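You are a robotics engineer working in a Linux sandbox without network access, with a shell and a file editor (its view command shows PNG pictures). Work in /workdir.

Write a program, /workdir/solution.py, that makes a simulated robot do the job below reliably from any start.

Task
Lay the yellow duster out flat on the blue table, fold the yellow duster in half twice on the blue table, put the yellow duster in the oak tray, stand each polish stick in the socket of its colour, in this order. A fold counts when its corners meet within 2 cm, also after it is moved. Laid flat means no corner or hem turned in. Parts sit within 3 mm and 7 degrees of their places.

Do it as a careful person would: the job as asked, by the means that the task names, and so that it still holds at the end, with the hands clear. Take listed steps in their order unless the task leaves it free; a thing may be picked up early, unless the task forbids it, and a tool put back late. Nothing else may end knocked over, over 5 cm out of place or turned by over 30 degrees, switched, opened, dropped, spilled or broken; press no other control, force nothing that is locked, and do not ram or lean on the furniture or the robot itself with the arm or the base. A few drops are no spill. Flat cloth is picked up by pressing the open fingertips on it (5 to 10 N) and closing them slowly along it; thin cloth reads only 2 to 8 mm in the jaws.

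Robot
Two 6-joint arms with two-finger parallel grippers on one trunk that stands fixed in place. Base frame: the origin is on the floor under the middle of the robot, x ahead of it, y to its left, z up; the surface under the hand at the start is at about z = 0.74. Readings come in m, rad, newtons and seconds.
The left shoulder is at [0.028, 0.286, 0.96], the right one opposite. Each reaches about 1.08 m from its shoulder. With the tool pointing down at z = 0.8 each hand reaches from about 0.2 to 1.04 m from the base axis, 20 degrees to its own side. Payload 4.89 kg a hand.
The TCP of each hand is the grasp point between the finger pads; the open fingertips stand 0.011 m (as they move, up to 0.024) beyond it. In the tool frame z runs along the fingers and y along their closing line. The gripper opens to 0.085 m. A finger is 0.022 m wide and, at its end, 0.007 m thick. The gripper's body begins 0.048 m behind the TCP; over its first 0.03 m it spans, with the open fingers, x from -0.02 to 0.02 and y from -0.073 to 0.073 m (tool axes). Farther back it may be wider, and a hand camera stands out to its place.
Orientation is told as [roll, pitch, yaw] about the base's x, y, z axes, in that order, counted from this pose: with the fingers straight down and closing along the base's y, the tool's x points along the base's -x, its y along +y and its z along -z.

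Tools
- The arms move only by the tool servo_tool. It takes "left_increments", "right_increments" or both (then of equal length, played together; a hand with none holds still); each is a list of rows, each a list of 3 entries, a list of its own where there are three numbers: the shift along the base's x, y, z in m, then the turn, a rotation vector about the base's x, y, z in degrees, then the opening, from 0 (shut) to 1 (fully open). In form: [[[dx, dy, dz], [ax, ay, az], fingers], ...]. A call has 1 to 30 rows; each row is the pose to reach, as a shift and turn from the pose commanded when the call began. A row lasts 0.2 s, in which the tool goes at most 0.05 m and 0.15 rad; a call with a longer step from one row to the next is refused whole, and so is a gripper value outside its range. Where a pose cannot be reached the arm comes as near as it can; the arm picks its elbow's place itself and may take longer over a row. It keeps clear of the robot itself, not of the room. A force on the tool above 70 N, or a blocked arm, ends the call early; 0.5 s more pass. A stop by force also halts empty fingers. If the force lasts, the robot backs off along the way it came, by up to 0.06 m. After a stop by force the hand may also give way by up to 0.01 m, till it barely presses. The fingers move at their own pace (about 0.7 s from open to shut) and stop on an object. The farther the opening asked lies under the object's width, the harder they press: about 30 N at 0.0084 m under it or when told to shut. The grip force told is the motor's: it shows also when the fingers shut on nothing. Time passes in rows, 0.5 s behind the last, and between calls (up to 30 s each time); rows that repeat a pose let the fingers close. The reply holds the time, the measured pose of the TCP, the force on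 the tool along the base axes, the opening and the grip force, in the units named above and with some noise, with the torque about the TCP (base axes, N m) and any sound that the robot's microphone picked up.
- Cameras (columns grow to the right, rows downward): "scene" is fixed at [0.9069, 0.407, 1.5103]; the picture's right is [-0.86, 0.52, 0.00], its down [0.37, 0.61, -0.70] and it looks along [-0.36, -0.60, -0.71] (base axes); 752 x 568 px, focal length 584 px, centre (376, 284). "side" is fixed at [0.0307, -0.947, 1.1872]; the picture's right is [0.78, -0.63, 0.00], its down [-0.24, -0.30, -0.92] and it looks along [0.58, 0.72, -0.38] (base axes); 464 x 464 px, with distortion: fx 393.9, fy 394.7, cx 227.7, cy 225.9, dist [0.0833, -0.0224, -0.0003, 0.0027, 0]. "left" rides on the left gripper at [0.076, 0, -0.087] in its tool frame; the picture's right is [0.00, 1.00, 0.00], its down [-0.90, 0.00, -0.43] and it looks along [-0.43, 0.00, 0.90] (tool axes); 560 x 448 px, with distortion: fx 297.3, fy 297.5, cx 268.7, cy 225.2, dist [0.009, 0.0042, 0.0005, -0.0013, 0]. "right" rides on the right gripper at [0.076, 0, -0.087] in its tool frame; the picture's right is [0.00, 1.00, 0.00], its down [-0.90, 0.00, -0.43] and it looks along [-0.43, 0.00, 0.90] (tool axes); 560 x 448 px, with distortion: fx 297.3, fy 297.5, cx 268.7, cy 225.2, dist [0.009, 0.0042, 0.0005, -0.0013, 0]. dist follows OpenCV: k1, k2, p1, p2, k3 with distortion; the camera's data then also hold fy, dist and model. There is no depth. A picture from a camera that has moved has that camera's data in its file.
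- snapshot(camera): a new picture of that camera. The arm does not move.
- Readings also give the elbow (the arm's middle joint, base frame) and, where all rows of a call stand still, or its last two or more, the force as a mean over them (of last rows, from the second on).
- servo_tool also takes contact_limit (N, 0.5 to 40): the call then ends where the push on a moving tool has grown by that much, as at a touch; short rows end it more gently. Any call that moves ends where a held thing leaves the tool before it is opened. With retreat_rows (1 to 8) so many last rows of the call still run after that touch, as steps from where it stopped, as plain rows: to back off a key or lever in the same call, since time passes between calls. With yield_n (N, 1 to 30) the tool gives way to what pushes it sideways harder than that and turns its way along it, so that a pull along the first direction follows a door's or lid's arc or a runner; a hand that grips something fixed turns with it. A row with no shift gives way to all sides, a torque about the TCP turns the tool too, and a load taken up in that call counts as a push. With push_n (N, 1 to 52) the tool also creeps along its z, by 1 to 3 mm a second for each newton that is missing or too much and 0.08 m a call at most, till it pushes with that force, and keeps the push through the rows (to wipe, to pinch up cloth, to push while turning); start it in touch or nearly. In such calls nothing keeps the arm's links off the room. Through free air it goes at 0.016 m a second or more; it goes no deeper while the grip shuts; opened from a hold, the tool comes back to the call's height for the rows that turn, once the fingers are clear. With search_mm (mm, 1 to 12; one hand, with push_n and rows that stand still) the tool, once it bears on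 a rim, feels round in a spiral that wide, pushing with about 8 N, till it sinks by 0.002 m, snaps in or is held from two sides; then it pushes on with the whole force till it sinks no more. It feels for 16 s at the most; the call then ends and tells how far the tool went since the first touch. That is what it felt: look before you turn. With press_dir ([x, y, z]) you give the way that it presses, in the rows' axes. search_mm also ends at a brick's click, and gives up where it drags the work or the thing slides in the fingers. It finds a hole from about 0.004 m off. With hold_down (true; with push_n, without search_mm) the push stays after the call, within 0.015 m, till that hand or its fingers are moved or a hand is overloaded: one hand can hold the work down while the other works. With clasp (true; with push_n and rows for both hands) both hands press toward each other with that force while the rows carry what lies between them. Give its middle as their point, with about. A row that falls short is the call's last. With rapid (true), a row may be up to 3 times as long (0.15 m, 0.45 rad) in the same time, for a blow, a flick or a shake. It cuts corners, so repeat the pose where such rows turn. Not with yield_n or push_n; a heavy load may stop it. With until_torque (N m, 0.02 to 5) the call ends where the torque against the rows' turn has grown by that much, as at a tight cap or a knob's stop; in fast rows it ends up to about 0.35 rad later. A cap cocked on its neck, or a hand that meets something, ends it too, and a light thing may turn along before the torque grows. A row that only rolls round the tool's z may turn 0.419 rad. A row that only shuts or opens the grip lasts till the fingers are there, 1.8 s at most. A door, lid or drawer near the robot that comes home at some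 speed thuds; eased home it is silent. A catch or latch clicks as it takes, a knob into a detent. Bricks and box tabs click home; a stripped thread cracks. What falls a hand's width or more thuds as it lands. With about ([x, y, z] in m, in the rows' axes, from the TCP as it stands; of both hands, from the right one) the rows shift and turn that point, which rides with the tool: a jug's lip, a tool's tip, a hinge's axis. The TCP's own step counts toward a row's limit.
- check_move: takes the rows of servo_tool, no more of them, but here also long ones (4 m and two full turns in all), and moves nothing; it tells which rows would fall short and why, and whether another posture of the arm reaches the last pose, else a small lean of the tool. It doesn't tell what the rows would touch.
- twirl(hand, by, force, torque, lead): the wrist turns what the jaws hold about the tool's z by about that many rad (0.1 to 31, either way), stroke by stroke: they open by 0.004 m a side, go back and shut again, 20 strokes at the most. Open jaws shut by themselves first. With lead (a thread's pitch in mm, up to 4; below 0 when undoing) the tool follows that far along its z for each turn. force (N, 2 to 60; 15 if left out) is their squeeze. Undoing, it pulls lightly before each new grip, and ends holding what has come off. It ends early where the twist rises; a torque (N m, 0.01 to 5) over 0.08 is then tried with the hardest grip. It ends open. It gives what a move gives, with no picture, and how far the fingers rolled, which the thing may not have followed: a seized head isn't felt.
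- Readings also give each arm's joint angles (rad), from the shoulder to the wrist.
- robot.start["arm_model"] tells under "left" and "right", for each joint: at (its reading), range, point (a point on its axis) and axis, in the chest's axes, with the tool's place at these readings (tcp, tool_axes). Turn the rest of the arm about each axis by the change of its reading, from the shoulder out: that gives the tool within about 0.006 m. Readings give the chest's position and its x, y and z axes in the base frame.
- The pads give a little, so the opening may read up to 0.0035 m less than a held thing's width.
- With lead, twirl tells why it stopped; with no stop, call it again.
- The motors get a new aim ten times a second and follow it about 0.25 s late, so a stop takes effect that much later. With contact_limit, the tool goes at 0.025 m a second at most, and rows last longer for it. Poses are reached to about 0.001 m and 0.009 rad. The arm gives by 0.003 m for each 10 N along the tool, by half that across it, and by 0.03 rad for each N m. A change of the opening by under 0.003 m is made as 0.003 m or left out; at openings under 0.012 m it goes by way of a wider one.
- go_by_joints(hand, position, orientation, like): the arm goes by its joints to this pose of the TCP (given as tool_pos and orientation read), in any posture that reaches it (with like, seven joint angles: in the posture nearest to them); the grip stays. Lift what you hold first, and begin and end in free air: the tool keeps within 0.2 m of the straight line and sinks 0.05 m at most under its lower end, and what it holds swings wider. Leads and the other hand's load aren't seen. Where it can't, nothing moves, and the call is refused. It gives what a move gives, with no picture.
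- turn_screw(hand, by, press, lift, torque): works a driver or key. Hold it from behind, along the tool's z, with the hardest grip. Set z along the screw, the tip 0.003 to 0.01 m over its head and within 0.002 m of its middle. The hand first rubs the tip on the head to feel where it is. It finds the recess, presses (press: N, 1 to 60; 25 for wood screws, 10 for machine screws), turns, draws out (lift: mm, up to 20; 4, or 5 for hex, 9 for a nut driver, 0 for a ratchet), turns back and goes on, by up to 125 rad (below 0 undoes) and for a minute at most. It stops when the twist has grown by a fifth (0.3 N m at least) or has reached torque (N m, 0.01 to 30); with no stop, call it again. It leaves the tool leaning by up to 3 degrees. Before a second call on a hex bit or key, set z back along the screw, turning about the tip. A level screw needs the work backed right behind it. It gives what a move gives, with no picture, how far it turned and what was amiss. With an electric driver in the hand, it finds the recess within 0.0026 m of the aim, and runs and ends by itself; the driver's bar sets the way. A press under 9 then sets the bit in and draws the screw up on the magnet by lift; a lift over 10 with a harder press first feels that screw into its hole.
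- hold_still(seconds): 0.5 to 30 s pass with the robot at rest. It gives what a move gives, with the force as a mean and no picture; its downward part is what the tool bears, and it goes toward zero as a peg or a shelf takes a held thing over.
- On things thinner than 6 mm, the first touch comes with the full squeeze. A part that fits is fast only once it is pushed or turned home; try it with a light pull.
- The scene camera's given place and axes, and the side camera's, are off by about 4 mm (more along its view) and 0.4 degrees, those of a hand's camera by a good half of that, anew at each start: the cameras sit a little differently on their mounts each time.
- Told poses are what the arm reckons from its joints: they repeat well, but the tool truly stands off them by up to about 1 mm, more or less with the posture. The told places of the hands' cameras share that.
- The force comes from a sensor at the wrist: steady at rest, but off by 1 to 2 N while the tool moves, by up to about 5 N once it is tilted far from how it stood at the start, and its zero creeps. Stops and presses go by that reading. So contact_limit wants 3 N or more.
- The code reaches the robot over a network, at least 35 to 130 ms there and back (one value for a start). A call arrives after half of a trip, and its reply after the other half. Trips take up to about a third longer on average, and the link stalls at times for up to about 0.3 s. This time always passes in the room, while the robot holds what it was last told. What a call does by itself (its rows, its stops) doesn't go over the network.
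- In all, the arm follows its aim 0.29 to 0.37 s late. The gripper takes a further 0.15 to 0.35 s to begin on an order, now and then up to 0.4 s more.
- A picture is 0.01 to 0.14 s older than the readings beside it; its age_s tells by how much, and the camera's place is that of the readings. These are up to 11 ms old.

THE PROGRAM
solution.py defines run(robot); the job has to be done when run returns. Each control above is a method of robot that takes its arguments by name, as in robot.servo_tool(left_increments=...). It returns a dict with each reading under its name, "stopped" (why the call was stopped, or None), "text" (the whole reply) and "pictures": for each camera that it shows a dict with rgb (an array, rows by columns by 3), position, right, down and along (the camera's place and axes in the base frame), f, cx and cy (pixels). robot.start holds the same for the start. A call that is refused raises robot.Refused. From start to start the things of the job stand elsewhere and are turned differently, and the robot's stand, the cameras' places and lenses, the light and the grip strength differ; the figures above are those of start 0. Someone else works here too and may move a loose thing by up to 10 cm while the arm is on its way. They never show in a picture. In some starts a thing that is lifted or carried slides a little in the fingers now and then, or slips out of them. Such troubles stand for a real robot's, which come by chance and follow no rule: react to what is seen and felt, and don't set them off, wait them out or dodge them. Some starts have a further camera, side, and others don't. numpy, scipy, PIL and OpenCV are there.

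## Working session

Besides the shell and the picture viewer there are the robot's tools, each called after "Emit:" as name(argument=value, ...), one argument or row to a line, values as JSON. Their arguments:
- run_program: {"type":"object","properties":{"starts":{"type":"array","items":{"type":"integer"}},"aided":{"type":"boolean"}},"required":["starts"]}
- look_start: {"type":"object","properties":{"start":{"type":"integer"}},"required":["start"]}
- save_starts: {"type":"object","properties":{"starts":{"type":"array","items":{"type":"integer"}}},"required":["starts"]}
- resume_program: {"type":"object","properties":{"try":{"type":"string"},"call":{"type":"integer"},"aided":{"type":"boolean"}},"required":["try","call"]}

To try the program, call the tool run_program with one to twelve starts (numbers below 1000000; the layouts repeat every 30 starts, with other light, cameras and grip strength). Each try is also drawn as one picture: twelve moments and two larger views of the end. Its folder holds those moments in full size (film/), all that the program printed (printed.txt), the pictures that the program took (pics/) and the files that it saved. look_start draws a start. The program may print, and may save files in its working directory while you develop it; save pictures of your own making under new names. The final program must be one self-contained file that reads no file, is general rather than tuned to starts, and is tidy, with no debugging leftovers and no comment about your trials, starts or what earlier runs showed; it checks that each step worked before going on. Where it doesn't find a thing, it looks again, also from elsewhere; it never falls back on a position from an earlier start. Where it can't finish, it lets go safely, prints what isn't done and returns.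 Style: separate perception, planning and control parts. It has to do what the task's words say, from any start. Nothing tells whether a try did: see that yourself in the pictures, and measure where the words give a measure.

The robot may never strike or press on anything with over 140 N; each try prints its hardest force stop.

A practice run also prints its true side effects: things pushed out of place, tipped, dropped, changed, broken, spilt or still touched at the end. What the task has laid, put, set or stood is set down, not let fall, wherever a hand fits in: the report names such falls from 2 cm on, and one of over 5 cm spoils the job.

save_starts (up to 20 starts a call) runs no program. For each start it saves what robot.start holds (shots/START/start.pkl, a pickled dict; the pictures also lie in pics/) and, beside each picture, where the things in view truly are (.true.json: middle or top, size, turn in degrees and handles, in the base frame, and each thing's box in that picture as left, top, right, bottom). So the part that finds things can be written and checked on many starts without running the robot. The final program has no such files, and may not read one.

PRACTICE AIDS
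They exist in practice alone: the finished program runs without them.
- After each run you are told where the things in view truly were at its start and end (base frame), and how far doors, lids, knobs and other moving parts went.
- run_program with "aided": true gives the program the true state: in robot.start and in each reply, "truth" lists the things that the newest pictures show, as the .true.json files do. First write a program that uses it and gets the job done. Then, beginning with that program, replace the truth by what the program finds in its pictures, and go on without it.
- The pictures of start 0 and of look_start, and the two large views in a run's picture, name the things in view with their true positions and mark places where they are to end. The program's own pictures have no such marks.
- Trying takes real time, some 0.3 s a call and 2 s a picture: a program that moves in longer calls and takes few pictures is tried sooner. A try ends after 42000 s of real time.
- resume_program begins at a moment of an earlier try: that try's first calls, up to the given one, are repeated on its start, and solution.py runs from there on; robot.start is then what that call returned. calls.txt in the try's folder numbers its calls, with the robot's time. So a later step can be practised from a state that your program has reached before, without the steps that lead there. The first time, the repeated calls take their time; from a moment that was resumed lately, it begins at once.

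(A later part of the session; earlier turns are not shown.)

```bash
cd /workdir && cat src/a_head.py src/b_percep.py
```

```text
"""Lay out and fold a duster, put it in its tray, and stand four polish sticks in their sockets.

Perception turns pictures into places and outlines on the table, planning chooses holds and paths,
control moves the arms, and Job takes the steps in their order and checks each one.
All lengths are in metres, all places in the base frame.
"""
from collections import namedtuple
from itertools import permutations, product

import cv2
import numpy as np
from scipy.optimize import minimize
from scipy.spatial.transform import Rotation

# The things of the job
TABLE_Z = 0.74
CLOTH_SIDE = 0.295
TRAY_SIDE, TRAY_HEIGHT, TRAY_FLOOR = 0.22, 0.028, 0.005
STICK_RADIUS, STICK_LENGTH = 0.013, 0.06
SOCKET_RADIUS, SOCKET_PITCH, SOCKET_FLOOR, SOCKET_TOP = 0.0195, 0.048, 0.008, 0.028
COLOURS = ("red", "white", "green", "blue")

# The robot
HANDS = ("left", "right")
SIDE = {"left": 1, "right": -1}
SHOULDER = {"left": np.array([0.06, 0.42, 0.96]), "right": np.array([0.06, -0.42, 0.96])}
UPPER_ARM, FOREARM, WRIST_OFFSET, WRIST_LINK, TOOL_LENGTH, WRIST_RANGE = 0.425, 0.392, 0.134, 0.1, 0.242, 2.9
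FULL_OPENING, FINGER_WIDTH, FINGER_THICKNESS, SHUT_TIPS = 0.085, 0.022, 0.007, 0.024
CAMERA_PLACE = np.array([0.076, 0.0, -0.087])
CLEAR_SIGHT = np.array([-0.174, 0.0, 0.985])        # middle of what a hand camera sees past the fingers
TOOL_DOWN = np.diag([-1.0, 1.0, -1.0])
UP = np.array([0.0, 0.0, 1.0])
AHEAD, LEFTWARD = np.eye(2)


class Trouble(Exception):
    """A step cannot be finished."""


# ---------------------------------------------------------------------------------------------
# Geometry
# ---------------------------------------------------------------------------------------------

def norm(v):
    return np.linalg.norm(v, axis=-1)


def unit(v):
    return np.asarray(v, float) / np.maximum(norm(v), 1e-9)[..., None]


def across(v):
    """The plane vector v turned left by a right angle."""
    return np.array([-v[1], v[0]])


def heading(v):
    return np.arctan2(v[1], v[0])


def toward(angle):
    return np.array([np.cos(angle), np.sin(angle)])


def wrap(angle, period=2 * np.pi):
    return (angle + period / 2) % period - period / 2


def flat(v):
    return np.array([v[0], v[1], 0.0])


def above(place, height):
    """The point that lies this high over a place on the table."""
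    return np.array([place[0], place[1], TABLE_Z + height])


def turn(axis, angle):
    return Rotation.from_rotvec(unit(axis) * angle).as_matrix()


def turned(v, angle):
    """The plane vector v turned left by an angle."""
    return v * np.cos(angle) + across(v) * np.sin(angle)


def box(centre, along, length, width):
    """Corners of a rectangle, counter-clockwise."""
    a, b = along * length / 2, across(along) * width / 2
    return np.array([centre - a - b, centre + a - b, centre + a + b, centre - a + b])


def depth_in(polygon, place):
    """Distance of a place from the polygon's border: positive inside, negative outside."""
    return cv2.pointPolygonTest(np.float32(polygon * 1e3), (float(place[0] * 1e3), float(place[1] * 1e3)), True) / 1e3


def area_of(polygon):
    return cv2.contourArea(np.float32(polygon))


def gap_to_segment(points, a, b):
    share = np.clip((points - a) @ (b - a) / max((b - a) @ (b - a), 1e-12), 0, 1)
    return norm(points - a - np.multiply.outer(share, b - a))


def fit_line(points):
    """A point on the best line through the points, and its direction from the first to the last."""
    middle = points.mean(0)
    direction = np.linalg.svd(points - middle, full_matrices=False)[2][0]
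    return middle, direction if direction @ (points[-1] - points[0]) >= 0 else -direction


def crossing(line, other):
    (p, u), (q, v) = line, other
    return p + u * np.linalg.lstsq(np.c_[u, -v], q - p, rcond=None)[0][0]


# ---------------------------------------------------------------------------------------------
# Perception
# ---------------------------------------------------------------------------------------------

Stick = namedtuple("Stick", "place axis fit")                   # axis is None while it stands upright
Socket = namedtuple("Socket", "place fit filled")
Tip = namedtuple("Tip", "index place angle sides bluntness merit")


class Tray(namedtuple("Tray", "place along")):
    def border(self, margin=0.0):
        return box(self.place, self.along, TRAY_SIDE + 2 * margin, TRAY_SIDE + 2 * margin)


class Stand(namedtuple("Stand", "place along sockets")):
    def border(self, margin=0.0):
        return box(self.place, self.along, 4 * SOCKET_PITCH + 2 * margin, SOCKET_PITCH + 2 * margin)

    def moved_to(self, colour, place):
        """The stand shifted so that the socket of this colour is at the place."""
        shift = place - self.sockets[colour]
        return Stand(self.place + shift, self.along, {name: socket + shift for name, socket in self.sockets.items()})


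class Grid:
    """A square raster on the table; rows run along x and columns along y."""

    def __init__(self, centre, half, step):
        self.start, self.step = np.asarray(centre, float) - half, step
        ticks = np.arange(round(2 * half / step)) * step
        self.places = np.stack(np.meshgrid(ticks, ticks, indexing="ij"), -1) + self.start

    def fill(self, polygon):
        mask = np.zeros(self.places.shape[:2], np.uint8)
        cv2.fillPoly(mask, [np.int32(np.round((polygon - self.start) / self.step))[:, ::-1].copy()], 1)
        return mask > 0

    def borders(self, mask):
        """Outlines of the mask's patches, the largest first."""
        found = cv2.findContours(np.uint8(mask), cv2.RETR_EXTERNAL, cv2.CHAIN_APPROX_NONE)[0]
        return [c[:, 0, ::-1] * self.step + self.start for c in sorted(found, key=cv2.contourArea, reverse=True)]


def disc(radius):
    return cv2.getStructuringElement(cv2.MORPH_ELLIPSE, (2 * radius + 1, 2 * radius + 1))


def opened(mask, radius):
    return cv2.morphologyEx(np.uint8(mask), cv2.MORPH_OPEN, disc(radius)) > 0


def closed(mask, radius):
    return cv2.morphologyEx(np.uint8(mask), cv2.MORPH_CLOSE, disc(radius)) > 0


def grown(mask, radius):
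    return cv2.dilate(np.uint8(mask), disc(radius)) > 0


class View:
    """One picture, its camera model and its colour masks.

    offset corrects the camera's told place along the picture's right and down;
    fingers says that it is a hand camera, whose lower corners show the gripper.
    """

    def __init__(self, picture, offset=(0.0, 0.0), fingers=False):
        u, _, vt = np.linalg.svd(np.array([picture["right"], picture["down"], picture["along"]], float))
        self.axes = u @ vt
        self.origin = np.array(picture["position"], float) + np.array(offset) @ self.axes[:2]
        f, cx, cy = picture["f"], picture["cx"], picture["cy"]
        self.matrix = np.array([[f, 0, cx], [0, picture.get("fy", f), cy], [0, 0, 1]], float)
        self.distortion = np.array(picture.get("dist", np.zeros(5)), float)
        rows, columns = np.indices(picture["rgb"].shape[:2])
        gripper = ((rows > cy + 0.11 * f) & (abs(columns - cx) > 0.27 * f)) | (rows > cy + 0.6 * f)
        self.clear = np.pad(~(gripper & fingers)[2:-2, 2:-2], 2)
        rgb = cv2.GaussianBlur(np.float32(picture["rgb"]), (0, 0), 0.8) + 4
        self.pallor = rgb.min(-1)
        self.shade = np.log(np.float32(picture["rgb"][..., :2]).sum(-1) + 8)
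        self.masks = {colour: mask & self.clear for colour, mask in self.sort_colours(rgb).items()}

    @staticmethod
    def sort_colours(rgb):
        """Masks by colour; pale ones are judged against the table's own blue, which carries the colour cast."""
        r, g, b = np.moveaxis(rgb, -1, 0)
        table = (b > 1.06 * r) & (b > g) & (b > 45)
        usual = np.median(rgb[table], 0) if table.sum() > 500 else np.array([115.0, 128.0, 147.0])
        warmth = np.log(r / b * usual[2] / usual[0])
        blueness = np.where(table, b + g - 2 * r, usual[2] + usual[1] - 2 * usual[0])
        small = cv2.resize(np.uint8(np.clip(blueness, 0, 255)), None, fx=0.25, fy=0.25, interpolation=cv2.INTER_AREA)
        nearby = cv2.resize(cv2.medianBlur(small, 41), r.shape[::-1])
        red = (r > 1.28 * g) & (g - b < 0.3 * (r - b)) & (r > 45)
        green = (g > 1.08 * r) & (g > 1.15 * b) & (g > 25)
        warm = (warmth > 0.56) & (r > 40) & ~red & ~green
        pale = (warmth > 0.17) & (r > 0.95 * b) | (warmth > 0.27) | (r > min(1.75 * usual[0], 250))
        return {"table": table, "red": red, "green": green, "warm": warm,
                "blue": table & (blueness - nearby > 32) & (g * usual[0] > 1.05 * r * usual[1]),
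                "white": pale & ~warm & (r < 1.2 * g) & (g > 0.68 * usual[1]) & ~green,
                "yellow": warm & (g > 0.72 * r) & (g - b > 0.72 * (r - b)) & (b < 0.62 * g)}

    def project(self, points):
        c = (np.asarray(points, float) - self.origin) @ self.axes.T
        x, y = (c[..., i] / np.maximum(c[..., 2], 1e-3) for i in (0, 1))
        k1, k2, p1, p2, k3 = self.distortion
        rr = np.minimum(x * x + y * y, 2.5)
        gain = 1 + rr * (k1 + rr * (k2 + rr * k3))
        bent = np.stack([x * gain + 2 * p1 * x * y + p2 * (rr + 2 * x * x),
                         y * gain + 2 * p2 * x * y + p1 * (rr + 2 * y * y)], -1)
        return bent * np.diag(self.matrix)[:2] + self.matrix[:2, 2]

    def place_of(self, pixel, height):
        """Where the pixel's ray is this high over the table."""
        x, y = cv2.undistortPoints(np.float64(pixel).reshape(1, 1, 2), self.matrix, self.distortion).ravel()
        ray = np.array([x, y, 1]) @ self.axes
        return (self.origin + ray * (TABLE_Z + height - self.origin[2]) / min(ray[2], -1e-3))[:2]

    def slant(self, place):
        """How far the line of sight to a place runs sideways for each metre that it falls."""
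        return (place - self.origin[:2]) / (self.origin[2] - TABLE_Z)

    def on_grid(self, image, grid, height):
        """An image of this view laid onto the grid, for things at this height."""
        points = np.dstack([grid.places, np.full(grid.places.shape[:2], TABLE_Z + height)])
        pixels = np.float32(np.clip(self.project(points), -10, 5000))
        return cv2.remap(np.float32(image), pixels[..., 0], pixels[..., 1], cv2.INTER_LINEAR)

    def from_above(self, mask, grid, height=0.0):
        return self.on_grid(mask, grid, height) > 0.5

    def silhouette(self, points):
        """The mask of the pixels that a convex body covers."""
        hull = cv2.convexHull(np.int32(np.clip(np.round(self.project(points)), -5000, 5000)))
        return cv2.fillConvexPoly(np.zeros(self.clear.shape, np.uint8), hull, 1) > 0


def camera_offset(views, places):
    """The error of a hand camera's place, from where two of its views put the same thing."""
    shifts = [view.axes[:2, :2] + np.outer(view.axes[:2, 2], view.slant(place)) for view, place in zip(views, places)]
    return np.linalg.solve((shifts[0] - shifts[1]).T, places[1] - places[0])


# Table, tray, stand and sticks

def find_table(views):
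    """The rectangle of the blue top, as far as the views show it."""
    grid = Grid((0.8, 0.0), 1.2, 0.005)
    borders = grid.borders(np.any([opened(view.from_above(view.masks["table"], grid), 5) for view in views], 0))
    if not borders or area_of(borders[0]) < 0.05:
        return None
    top, limits = grid.fill(borders[0]), []
    for lines in (top.T, top):
        lines = lines[lines.sum(1) > 20]
        limits.append((np.percentile(lines.argmax(1), 15), len(top) - 1 - np.percentile(lines[:, ::-1].argmax(1), 15)))
    low, high = np.array(limits).T * grid.step + grid.start
    return box((low + high) / 2, AHEAD, *(high - low))


def find_tray(view, table):
    """The wooden square on the table, or None if the view does not show all of it."""
    grid = Grid(table.mean(0), 0.7, 0.002)
    warm, pale, yellow = (view.from_above(view.masks[name], grid, TRAY_HEIGHT) & grid.fill(table)
                          for name in ("warm", "white", "yellow"))
    for wood in (warm, warm | opened(pale, 4)):         # in strong light parts of it are nearly white
        for patch in filter(lambda border: area_of(border) > 0.04, grid.borders(closed(wood, 1))):
            for border in grid.borders(opened(grid.fill(patch), 18)):
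                centre, size, angle = cv2.minAreaRect(np.float32(border))
                square = max(abs(np.array(size) - TRAY_SIDE)) < 0.018 and area_of(border) > 0.88 * size[0] * size[1]
                if square and yellow[grid.fill(border)].mean() < 0.7:
                    return Tray(np.array(centre, float), toward(wrap(np.radians(angle), np.pi / 2)))
    return None


RIM = np.array([toward(angle) for angle in np.arange(20) * np.pi / 10])


def upright_cylinder(place, radius, low, high):
    return np.array([above(place + radius * spoke, height) for height in (low, high) for spoke in RIM])


def standing_stick(place, floor=0.0):
    return upright_cylinder(place, STICK_RADIUS, floor, floor + STICK_LENGTH)


def socket_ring(place, margin=0.0):
    return upright_cylinder(place, SOCKET_RADIUS + margin, SOCKET_FLOOR, SOCKET_TOP)


def filled_socket(place):
    return np.vstack([socket_ring(place), standing_stick(place, SOCKET_FLOOR)])


def lying_stick(pose):
    """pose holds the place of its middle and the heading of its axis, as an arc at its end."""
    axis = toward(pose[2] / STICK_LENGTH)
    return np.array([above(pose[:2] + axis * end + across(axis) * STICK_RADIUS * x, STICK_RADIUS * (1 + y))
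                     for end in (-STICK_LENGTH / 2, STICK_LENGTH / 2) for x, y in RIM])


def overlap(view, patch, points):
    """Shared over joint area of a convex patch of pixels and the outline of a convex body."""
    body = cv2.convexHull(np.float32(view.project(points)))
    shared = cv2.intersectConvexConvex(patch, body)[0]
    return shared / (cv2.contourArea(patch) + cv2.contourArea(body) - shared)


def fit_body(view, patch, shape, guess):
    """The parameters with which a shape covers the patch best, and how well it does."""
    simplex = np.vstack([guess, guess + 0.004 * np.eye(len(guess))])
    best = minimize(lambda p: -overlap(view, patch, shape(p)), guess, method="Nelder-Mead",
                    options={"initial_simplex": simplex, "xatol": 2e-4, "fatol": 2e-3, "maxfev": 80})
    return best.x, -best.fun


def stands_out(view, patch):
    """Whether a patch is clearly paler than what is round it."""
    inside = cv2.fillConvexPoly(np.zeros(view.clear.shape, np.uint8), np.int32(patch), 1) > 0
    return np.percentile(view.pallor[inside], 85) > 1.2 * np.median(view.pallor[grown(inside, 6) & ~grown(inside, 2)])


def colour_patches(view, colour, table, within=True):
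    """Convex patches of a colour that are wholly in view, over the table, and of a stick's or socket's size."""
    cut_off = grown(~view.clear, 1)
    masks = [opened(view.masks[colour] & within, 1 + (colour == "white"))]
    if colour == "white" and masks[0].any():            # glare can make grey things pale, but less so than white ones
        masks += [opened(masks[0] & (view.shade > level), 1) for level in np.log([200, 260, 320, 380, 440])]
    for border in (b for mask in masks for b in cv2.findContours(np.uint8(mask), cv2.RETR_EXTERNAL, cv2.CHAIN_APPROX_NONE)[0]):
        patch = cv2.convexHull(np.float32(border))
        moments = cv2.moments(patch)
        if moments["m00"] < 40 or cut_off[border[:, 0, 1], border[:, 0, 0]].any():
            continue
        middle = np.array([moments["m10"], moments["m01"]]) / moments["m00"]
        place = view.place_of(middle, 0.03)
        size = moments["m00"] * (norm(above(place, 0.03) - view.origin) / view.matrix[0, 0]) ** 2
        if depth_in(table, place) > -0.01 and 3e-4 < size < 5e-3 and (colour != "white" or stands_out(view, patch)):
            yield patch, middle


def shows_stick_top(view, colour, place):
    """Whether the top of a stick is seen over the socket at this place, about as light as the socket's rim."""
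    grid = Grid(place, 0.022, 0.001)
    radii, height = norm(grid.places - place), SOCKET_FLOOR + STICK_LENGTH
    rim = np.median(view.on_grid(view.shade, grid, SOCKET_TOP)[abs(radii - SOCKET_RADIUS + 0.0025) < 0.001])
    top = view.from_above(view.masks[colour], grid, height) & (view.on_grid(view.shade, grid, height) > rim - 0.25)
    return top[radii < 0.75 * STICK_RADIUS].mean() > 0.85


def socket_candidates(view, colour, table):
    found = []
    for patch, middle in colour_patches(view, colour, table):
        place, fit = fit_body(view, patch, filled_socket, view.place_of(middle, 0.03))
        if fit > 0.8 and shows_stick_top(view, colour, place):
            found.append(Socket(place, fit, True))
        else:
            found.append(Socket(*fit_body(view, patch, socket_ring, view.place_of(middle, 0.018)), False))
    return [socket for socket in found if socket.fit > 0.65]


def find_socket(view, colour, table):
    """The socket of this colour, empty or with its stick; or None."""
    good = [socket for socket in socket_candidates(view, colour, table) if socket.fit > 0.8]
    return max(good, key=lambda socket: socket.fit, default=None)


def find_stand(view, table):
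    """The row of four empty sockets; a single unclear one is told from the other three if it lies between them."""
    slots = (np.arange(4) - 1.5) * SOCKET_PITCH
    found = {colour: socket_candidates(view, colour, table) for colour in COLOURS}
    best, best_score = None, 2.0
    for first, last in permutations(COLOURS, 2):
        for a, b in product(found[first], found[last]):
            if abs(norm(b.place - a.place) - 3 * SOCKET_PITCH) > 0.01:
                continue
            for inner in permutations(set(COLOURS) - {first, last}):
                order, along = (first, *inner, last), unit(b.place - a.place)
                expected = (a.place + b.place) / 2 + np.outer(slots, along)
                near = [[s for s in found[colour] if norm(s.place - place) < 0.008] for colour, place in zip(order, expected)]
                seen = [(slot, max(sockets, key=lambda s: s.fit)) for slot, sockets in zip(slots, near) if sockets]
                score = sum(socket.fit for _, socket in seen)
                if score > best_score:
                    middle = np.average([socket.place - slot * along for slot, socket in seen], 0,
                                        [socket.fit ** 8 for _, socket in seen])
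                    best, best_score = Stand(middle, along, dict(zip(order, middle + np.outer(slots, along)))), score
    return best


def find_stick(view, colour, table, stand):
    """The stick of this colour, upright or lying, anywhere but on the stand; None if it is not seen well.

    From a slant the two ways of lying look much alike, and upright is preferred the more.
    """
    found = []
    for patch, middle in colour_patches(view, colour, table, ~view.silhouette(socket_ring(stand.sockets[colour], 0.004))):
        place, fit = fit_body(view, patch, standing_stick, view.place_of(middle, STICK_LENGTH / 2))
        level = np.array([view.place_of(pixel, STICK_RADIUS) for pixel in patch[:, 0]])
        guess = np.r_[view.place_of(middle, STICK_RADIUS), heading(fit_line(level)[1]) * STICK_LENGTH]
        pose, lying_fit = fit_body(view, patch, lying_stick, guess)
        if lying_fit > fit + 0.05 + 0.15 * norm(view.slant(place)):
            found.append(Stick(pose[:2], toward(pose[2] / STICK_LENGTH), lying_fit))
        else:
            found.append(Stick(place, None, fit))
    good = [stick for stick in found if stick.fit > 0.72 and depth_in(stand.border(), stick.place) < 0]
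    return max(good, key=lambda stick: stick.fit, default=None)


# The duster

class Outline:
    """The duster's outline on the table, counter-clockwise in even steps."""

    STEP = 0.002

    def __init__(self, border, view, height):
        if cv2.contourArea(np.float32(border), True) < 0:
            border = border[::-1]
        border = sum(np.roll(border, k, 0) for k in range(-2, 3)) / 5
        ring = np.vstack([border, border[:1]])
        run = np.r_[0, np.cumsum(norm(np.diff(ring, axis=0)))]
        self.points = np.stack([np.interp(np.arange(0, run[-1], self.STEP), run, ring[:, i]) for i in (0, 1)], 1)
        self.area = area_of(self.points)
        self.cover = self.area / CLOTH_SIDE ** 2
        centre, size, angle = cv2.minAreaRect(np.float32(self.points))
        self.place = np.array(centre, float)
        self.length, self.width = max(size), min(size)
        self.along = toward(np.radians(angle) + (size[0] < size[1]) * np.pi / 2)
        self.grid = Grid(self.place, 0.3, 0.001)
        inside = self.grid.fill(self.points)
        self.whole = view.from_above(view.clear, self.grid, height)[grown(inside, 4)].all()
        self.depths = cv2.distanceTransform(np.uint8(inside), cv2.DIST_L2, 5) * self.grid.step
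        self.inner = self.depths > 0.004
        shade, weight = view.on_grid(view.shade, self.grid, height), np.float32(self.inner)
        fine, coarse = (cv2.GaussianBlur(shade * weight, (0, 0), blur) / (cv2.GaussianBlur(weight, (0, 0), blur) + 1e-4)
                        for blur in (1.5, 6))
        self.wrinkles = abs(fine - coarse)
        self.tips = self.find_tips()

    def depth(self, places):
        """How far these places lie inside the outline."""
        cells = np.clip(np.int32(np.round((places - self.grid.start) / self.grid.step)), 0, len(self.depths) - 1)
        return self.depths[cells[..., 0], cells[..., 1]]

    def roughness(self, a, b, reach):
        """How wrinkled the cloth looks near the line from a to b; smooth cloth gives less than 1."""
        near = gap_to_segment(self.grid.places[self.inner][::7], a, b) < reach
        return self.wrinkles[self.inner][::7][near].mean() / 0.013 if near.any() else 3.0

    def stretch(self, first, last):
        """The points from one index on to another."""
        return self.points[(first + np.arange((last - first) % len(self.points) + 1)) % len(self.points)]

    def tip_at(self, index):
        """The bend of the outline at an index; merit tells how much it looks like one of the duster's own corners."""
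        ahead = fit_line(self.stretch(index + 3, index + 14))
        behind = fit_line(self.stretch(index - 14, index - 3)[::-1])
        angle = (heading(behind[1]) - heading(ahead[1])) % (2 * np.pi)
        bluntness = norm(self.points - crossing(ahead, behind)).min()
        place = self.points[index]
        doubt = self.roughness(place, place, 0.06) * np.exp(2 * abs(angle - np.pi / 2)) * (1 + (bluntness / 0.006) ** 2)
        return Tip(index, place, angle, (ahead[1], behind[1]), bluntness, 1 / (1 + 0.7 * doubt))

    def find_tips(self):
        onward, before = np.roll(self.points, -7, 0) - self.points, self.points - np.roll(self.points, 7, 0)
        bend = wrap(heading(onward.T) - heading(before.T))
        peak = np.all([bend >= np.roll(bend, k) for k in range(-9, 10)], 0)
        return [self.tip_at(index) for index in np.flatnonzero(peak & (bend > 0.45))]

    def bow(self, first, last):
        """How far the outline between two indices leaves the straight line."""
        points = self.stretch(first, last)
        return gap_to_segment(points, points[0], points[-1]).max()

    def hem_end(self, tip, sense):
        """Where the straight hem ends that leaves a tip counter-clockwise (sense 1) or clockwise (-1)."""
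        steps = 10
        while steps * self.STEP < CLOTH_SIDE and self.bow(*(tip.index, tip.index + sense * steps)[::sense]) < 0.008:
            steps += 2
        return self.tip_at((tip.index + sense * (steps - 4)) % len(self.points))

    def corners(self):
        """The bends that stand out farthest toward the corners of the bounding rectangle, counter-clockwise."""
        diagonals = [toward(heading(self.along) + np.pi / 4 + k * np.pi / 2) for k in range(4)]
        return [self.tip_at(int(np.argmax(self.points @ diagonal))) for diagonal in diagonals]

    def frame(self):
        """The corners, counter-clockwise, in which the straight lines along the four sides cross."""
        ends = [corner.index for corner in self.corners()]
        sides = [self.stretch(first, last) for first, last in zip(ends, np.roll(ends, -1))]
        lines = [fit_line(side[len(side) // 8:len(side) - len(side) // 8]) for side in sides]
        return np.array([crossing(lines[k - 1], lines[k]) for k in range(4)])

    def stagger(self):
        """The widest step at any corner, which is how far apart the corners of layers lie that show there."""
        diagonals = heading(self.along) + np.pi / 4 + np.arange(4) * np.pi / 2
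        first, second = (self.points[np.argmax(self.points @ toward(diagonals + swing), 0)] for swing in (-0.52, 0.52))
        return norm(first - second).max()

    def edge_point(self, place, outward):
        """Where the line from a place inside the outline leaves it."""
        offsets = self.points - place
        return place + outward * (offsets[abs(offsets @ across(outward)) < 0.012] @ outward).max()


def find_cloth(view, table, tray, height=0.003):
    """The outline of the largest yellow patch; off the wood its pale and shaded parts count too."""
    coarse = Grid(table.mean(0), 0.75, 0.005)
    patches = coarse.borders(opened(view.from_above(view.masks["yellow"], coarse, height), 1))
    patches = [p for p in patches if area_of(p) > 0.003 and depth_in(table, p.mean(0)) > -0.05]
    if not patches:
        return None
    grid = Grid(patches[0].mean(0), 0.33, 0.001)
    yellow = closed(opened(view.from_above(view.masks["yellow"], grid, height), 2), 4)
    off_wood = grid.fill(table - 0.008 * np.sign(table - table.mean(0))) & ~grid.fill(tray.border(0.02))
    cloth = opened(yellow | (view.from_above(view.masks["warm"], grid, height) & off_wood), 1)
    border = max(grid.borders(cloth), key=lambda b: (grid.fill(b) & yellow).sum())
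    return Outline(border, view, height)


def lies_flat(outline):
    """Whether the outline is the full square, with no hem and no corner turned in."""
    frame = outline.frame()
    sides, diagonals = norm(frame - np.roll(frame, 1, 0)), norm(frame[:2] - frame[2:])
    return (outline.cover > 0.94 and sides.min() > CLOTH_SIDE - 0.012 and abs(diagonals[0] - diagonals[1]) < 0.012
            and all(norm(outline.points - corner).min() < 0.0105 for corner in frame))


def is_folded(outline, times):
    """Whether the outline is that of the duster folded in half so many times, its layers edge on edge."""
    length, width = CLOTH_SIDE / times, CLOTH_SIDE / 2
    return (-0.012 < outline.length - length < 0.013 and -0.012 < outline.width - width < 0.01
            and outline.area > 0.937 * outline.length * outline.width and outline.stagger() < 0.021)
```

```bash
cd /workdir && sed -n 1,330p src/c_plan.py
```

```text
# ---------------------------------------------------------------------------------------------
# Planning
# ---------------------------------------------------------------------------------------------

class Pose(namedtuple("Pose", "point yaw lean opening")):
    """Where the shut fingertips are, the hand's turn about the vertical, its lean as a level rotation vector,
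    and the opening of the jaws."""

    @property
    def axes(self):
        return Rotation.from_rotvec(flat(self.lean)).as_matrix() @ turn(UP, self.yaw) @ TOOL_DOWN

    @property
    def tcp(self):
        return self.point - SHUT_TIPS * self.axes[:, 2]

    @property
    def height(self):
        return self.point[2] - TABLE_Z

    @property
    def closing(self):
        return across(toward(self.yaw))

    def moved(self, shift=(0.0, 0.0), rise=0.0):
        return self._replace(point=self.point + flat(shift) + rise * UP)

    def at(self, place, height):
        return self._replace(point=above(place, height))

    def open(self, opening):
        return self._replace(opening=opening)

    def blend(self, other, share):
        return Pose(*(a + (b - a) * share for a, b in zip(self[:3], other[:3])), other.opening)


NO_LEAN, PRESSING_LEAN, LAYING_LEAN = np.zeros(2), 0.6, 0.75
Hold = namedtuple("Hold", "place closing still")        # still points to the finger that is to stay where it is


def pose_with_axes(point, axes, opening, yaw_near):
    lean = unit(np.cross(-UP, axes[:, 2])) * np.arccos(np.clip(-axes[2, 2], -1, 1))
    yaw = heading(-(Rotation.from_rotvec(-lean).as_matrix() @ axes)[:, 0])
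    return Pose(point, yaw_near + wrap(yaw - yaw_near), lean[:2], opening)


def tip_retreat(opening):
    """How far the fingertips stand behind their shut place; they swing on links of 57 mm."""
    return 0.05715 - np.sqrt(0.05715 ** 2 - (opening / 2 - 0.0055) ** 2)


def shoulder_pan(hand, pose):
    wrist = pose.tcp - TOOL_LENGTH * pose.axes[:, 2] - SHOULDER[hand]
    return heading(wrist) + SIDE[hand] * np.arcsin(WRIST_OFFSET / max(norm(wrist[:2]), WRIST_OFFSET))


def wrist_joints(hand, pose):
    """The arm's three wrist joints, from the forearm's end to the tool."""
    sideways = flat(across(toward(shoulder_pan(hand, pose))))
    third = pose.tcp - TOOL_LENGTH * pose.axes[:, 2]
    second = third - WRIST_LINK * unit(np.cross(pose.axes[:, 2], sideways))
    return second + WRIST_OFFSET * SIDE[hand] * sideways, second, third


def reach_to_spare(hand, pose):
    """By how much the arm reaches a pose, with its wrist in range and off the table; negative if it does not."""
    pan, wrist = shoulder_pan(hand, pose), wrist_joints(hand, pose)[0]
    span = norm(wrist - SHOULDER[hand])
    return min(UPPER_ARM + FOREARM - 0.02 - span, span - 0.16, wrist[2] - TABLE_Z - 0.13,
               0.95 - abs(pose.axes[:2, 2] @ across(toward(pan))), WRIST_RANGE - abs(pose.yaw - pan))


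def arm_body(hand, pose):
    """Centres and radii of balls that cover the arm, the gripper and its camera."""
    first, second, third = wrist_joints(hand, pose)
    line, inward, link = first - SHOULDER[hand], second - first, unit(third - second)
    ahead = min((UPPER_ARM ** 2 - FOREARM ** 2 + line @ line) / (2 * norm(line)), UPPER_ARM)
    elbow = (SHOULDER[hand] + unit(line) * ahead
             + unit(UP - unit(line) * unit(line)[2]) * np.sqrt(UPPER_ARM ** 2 - ahead ** 2))
    jaws, tool = pose.axes[:, 1] * (0.03 + 0.3 * pose.opening), pose.axes[:, 2]
    knuckles, camera = pose.tcp - 0.055 * tool, pose.tcp + pose.axes @ CAMERA_PLACE
    limbs = [(SHOULDER[hand] + inward, elbow + inward, 0.06), (elbow + inward, elbow, 0.06), (elbow, first, 0.048),
             (first - 0.2 * inward, second, 0.045), (second - 0.02 * link, third, 0.045),
             (third - 0.02 * tool, knuckles - 0.04 * tool, 0.045), (knuckles - jaws, knuckles + jaws, 0.025),
             (knuckles, camera, 0.03)]
    return np.vstack([np.linspace(a, b, 10) for a, b, _ in limbs]), np.repeat([radius for *_, radius in limbs], 10)


def arm_gap(poses):
    """The least distance between the two arms in these poses."""
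    (left, left_radii), (right, right_radii) = (arm_body(hand, poses[hand]) for hand in HANDS)
    return (norm(left[:, None] - right) - left_radii[:, None] - right_radii).min()


def can_follow(ways):
    """Whether the arms reach all waypoints and keep clear of each other along the ways."""
    if any(reach_to_spare(hand, pose) < 0 for hand, way in ways.items() for pose in way):
        return False
    steps = range(len(ways["left"]) - 1) if len(ways) == 2 else ()
    return all(arm_gap({hand: way[k].blend(way[k + 1], share) for hand, way in ways.items()}) > 0.022
               for k in steps for share in (0, 0.5, 1))


def can_work(ways, most_lean):
    """Whether the arms can follow ways on the table, where the hands must not lean far."""
    return can_follow(ways) and all(norm(pose.lean) < most_lean + 0.02 for way in ways.values() for pose in way)


def leaning(hand, pose, most=0.9, axis=None):
    """The pose leaned toward the shoulder, or away, as little as the arm needs, about a given axis if so; or None."""
    axis = across(unit(SHOULDER[hand][:2] - pose.point[:2])) if axis is None else axis
    for angle in sorted(np.arange(-most, most + 1e-6, 0.03), key=abs):
        if reach_to_spare(hand, leaned := pose._replace(lean=pose.lean + axis * angle)) > 0:
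            return leaned
    return None


def reaching(hand, pose):
    return leaning(hand, pose) or pose


def nearer_hand(place):
    return min(HANDS, key=lambda hand: norm(place - SHOULDER[hand][:2]))


def rest_pose(hand):
    return Pose(np.array([0.42, 0.55 * SIDE[hand], TABLE_Z + 0.32]), 0.0, NO_LEAN, FULL_OPENING)


def look_pose(hand, place, distance, yaw):
    """The pose from which the hand camera sees a place from this far, as steeply as the arm allows, and its slant."""
    outward = across(unit(SHOULDER[hand][:2] - place))
    for slant in np.arange(0, 1.0, 0.04):
        pose = Pose(np.zeros(3), yaw, across(toward(yaw)) * -np.arcsin(CLEAR_SIGHT[0]) + outward * slant, FULL_OPENING)
        camera = above(place, 0) - distance * pose.axes @ CLEAR_SIGHT
        pose = pose._replace(point=camera - pose.axes @ (CAMERA_PLACE - SHUT_TIPS * UP))
        if reach_to_spare(hand, pose) > 0:
            break
    return pose, slant


def best_look_pose(hand, place, distance, yaw_now):
    options = [look_pose(hand, place, distance, yaw) for yaw in (0, -np.pi / 2, np.pi / 2)]
    return min(options, key=lambda option: option[1] + 0.06 * abs(option[0].yaw - yaw_now))[0]


def half_turn(hand, place, along=None):
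    """Two yaws, half a turn apart and within the wrist's range; square to a direction if one is given."""
    first = shoulder_pan(hand, Pose(above(place, 0), 0, NO_LEAN, 0)) - np.pi / 2
    if along is not None:
        first += wrap(heading(along) - first, np.pi / 2)
    return first, first + np.pi


def survey_places(table):
    middle, size = table.mean(0), np.ptp(table, axis=0)
    return [middle + size * share for share in ((-0.2, 0.25), (0.2, 0.25), (0.2, -0.25), (-0.2, -0.25))]


# The duster

PINCH_OPENING, DEEP_OPENING, CREASE_OPENING, DRAG_OPENING = 0.046, 0.056, 0.036, 0.03
PINCH_PUSH, DEEP_PUSH, CREASE_PUSH = 7, 10, 5       # take the top layer, both layers of the strip, the second crease
HANG_HEIGHT, OVERHANG = 0.4, 0.06


class Lane(namedtuple("Lane", "near middle reach")):
    """The strip, from the table's near edge on, in which the duster is laid out and folded.

    reach tells how far into it both hands get.
    """

    LENGTH, HALF_WIDTH, SPAN = 0.45, 0.23, 0.26

    def at(self, run, offset=0.0):
        return np.array([self.near + run, self.middle + offset])

    @property
    def home(self):
        """Where the duster is turned and folded."""
        return self.at(max(self.reach / 2, 0.185))

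    @property
    def facing(self):
        """The heading at which both hands best take a hem; in a short lane the far arm gets the nearer end."""
        return -0.6 * np.sign(self.middle) * (self.reach < self.LENGTH - 0.06)

    def border(self, margin=0.0, beyond=0.0):
        length = self.LENGTH + beyond
        return box(self.at(length / 2), AHEAD, length + 2 * margin, 2 * (self.HALF_WIDTH + margin))

    def for_span(self, span):
        """The lane shifted so that hands which are closer together need not reach farther."""
        slack = max(self.SPAN - span, 0) / 2 * (self.reach < self.LENGTH)
        return self._replace(middle=self.middle - np.clip(self.middle, -slack, slack))


def plan_lane(table, tray, stand):
    """The lane most nearly ahead of the robot that is free of the tray and the stand."""
    (near, right), (_, left) = table.min(0), table.max(0)
    taken = np.vstack([tray.border(), stand.border()])[:, 1]
    middles = [y for y in np.arange(right + Lane.HALF_WIDTH, left - Lane.HALF_WIDTH, 0.01)
               if not taken.min() - Lane.HALF_WIDTH < y < taken.max() + Lane.HALF_WIDTH]
    if not middles:
        raise Trouble("there is no room to lay the duster out")
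    lane = Lane(near, min(middles, key=lambda y: abs(y - np.clip(0, right + 0.42, left - 0.42))), Lane.LENGTH)
    while lane.reach > 0.25 and not can_work(track_ways(track_over_edge(lane)[-2:], Lane.SPAN), LAYING_LEAN):
        lane = lane._replace(reach=lane.reach - 0.01)
    return lane


def splay(offset):
    """The lean that keeps a hand's wrist off its partner's; offset leads from their middle to the hand."""
    return across(unit(offset)) * 4 * max(0, 0.1 - norm(offset))


def press_poses(holds, opening, yaws):
    """Poses with both open fingertips on the table at each hold, or None; they may only lean about the closing line."""
    middle, poses = np.mean([hold.place for hold in holds.values()], 0), {}
    for hand, hold in holds.items():
        yaw = yaws[hand] + wrap(heading(hold.closing) - np.pi / 2 - yaws[hand], np.pi)
        lean = hold.closing * (splay(hold.place - middle) @ hold.closing)
        poses[hand] = leaning(hand, Pose(above(hold.place, 0), yaw, lean, opening), PRESSING_LEAN, hold.closing)
    feasible = None not in poses.values() and can_follow({hand: [pose] * 2 for hand, pose in poses.items()})
    return poses if feasible else None


def carry_pose(hand, middle, offset, height, yaw, lean=NO_LEAN):
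    return reaching(hand, Pose(above(middle + offset, height), yaw, lean + splay(offset), 0))


def cameras_out(facing):
    """The yaws of two hands side by side that close along the heading which they face."""
    return {hand: facing - SIDE[hand] * np.pi / 2 for hand in HANDS}


def facing_of(left, right):
    """The heading that two hands at these places face."""
    return wrap(heading(left - right) - np.pi / 2)


def hold_at_tip(outline, tip, closing, partner=None):
    """The hold nearest to a tip with both fingertips on the cloth, closing as nearly as wanted; or None.

    The finger toward a partner hold stays where it is, since the cloth between the two cannot give.
    """
    spots = Grid(tip.place, 0.05, 0.002).places.reshape(-1, 2)
    options = []
    for swing in np.radians(np.arange(-180, 180, 22.5)):
        line = toward(heading(closing) + swing)
        pads = [line * reach + across(line) * edge for reach in (0, PINCH_OPENING + FINGER_THICKNESS) for edge in (-0.009, 0.009)]
        good = spots[np.min([outline.depth(spots + pad) for pad in pads], 0) > 0.005]
        if len(good):
            spot = good[np.argmin(norm(good - tip.place))]
            still = line * (partner is not None and line @ unit(partner - spot) > 0.3)
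            hold = Hold(spot + line * (PINCH_OPENING + FINGER_THICKNESS) / 2, line, still)
            options.append((norm(spot - tip.place) + 0.02 * abs(wrap(swing, np.pi)), hold))
    return min(options, key=lambda option: option[0])[1] if options else None


def pair_merit(outline, a, b):
    """How much two tips look like the ends of one of the duster's hems."""
    span = norm(a.place - b.place)
    straight = np.exp(-(outline.bow(a.index, b.index) / 0.027) ** 2)
    hem = straight * min(span / CLOTH_SIDE, 1) / (1 + 0.3 * outline.roughness(a.place, b.place, 0.04) ** 2)
    return (a.merit * b.merit * (0.6 + 0.6 * hem) + 0.15 * (a.merit + b.merit) + 0.3 * span
            + hem * (0.15 + 1.2 * max(a.merit, b.merit) ** 2) - 8 * max(0, span - CLOTH_SIDE - 0.02))


def is_near(place, places, reach):
    return any(norm(place - other) < reach for other in places)


def hem_pairs(outline, held, missed, turn_cost):
    """Pairs of tips for the right and the left hand, the most promising first.

    The two places that were held last count for less, and so does any place where a pinch missed.
    """
    pairs = [(a, b) for a, b in permutations(outline.tips, 2)
             if len(outline.stretch(a.index, b.index)) <= len(outline.points) / 2]
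    for tip, sense in product(outline.tips, (1, -1)):
        if tip.merit > 0.35:
            pairs.append((tip, outline.hem_end(tip, sense))[::sense])

    def rank(pair):
        return (turn_cost * (abs(facing_of(pair[1].place, pair[0].place)) > 1.4) - pair_merit(outline, *pair)
                + 0.5 * all(is_near(tip.place, held, 0.09) for tip in pair)
                + 0.3 * sum(is_near(tip.place, missed, 0.05) for tip in pair))

    return sorted((pair for pair in pairs if norm(pair[0].place - pair[1].place) > 0.13), key=rank)[:12]


def clear_of(place, obstacles, margin):
    return all(depth_in(border, place) < -margin for border in obstacles)


def carrying_yaws(hands):
    return cameras_out(0) if len(hands) == 2 else dict.fromkeys(hands, 0.0)


def swing_ways(start, place, height):
    """Ways that lift the cloth and bring it over a place; two hands turn about their middle to face ahead."""
    places = {hand: pose.point[:2] for hand, pose in start.items()}
    middle, yaws = np.mean(list(places.values()), 0), carrying_yaws(start)
    angle = -facing_of(**places) if len(start) == 2 else 0
    return {hand: [carry_pose(hand, middle + (place - middle) * share, turned(places[hand] - middle, angle * share),
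                              min(height, 0.3 + share), pose.yaw + (yaws[hand] - pose.yaw) * share)
                   for share in (0, 1 / 3, 2 / 3, 1)] for hand, pose in start.items()}


def track_ways(track, span, hands=HANDS, trail=0.0):
    """Ways along a track of places and heights for one hand, or for two that are a span apart.

    trail leans low hands so that their fingers point back along the cloth.
    """
    ways = {hand: [carry_pose(hand, place, LEFTWARD * SIDE[hand] * span / 2, height, yaw,
                              LEFTWARD * trail * (height < FOLD_HEIGHT)) for place, height in track]
            for hand, yaw in carrying_yaws(hands).items()}
    return {hand: [pose.at(pose.point, max(pose.height, 0.012 * np.sin(norm(pose.lean)))) for pose in way]
            for hand, way in ways.items()}


Lift = namedtuple("Lift", "holds poses")


def pair_lift(outline, right, left, lane):
    """The lift by two tips, or None if the arms cannot do it.
```

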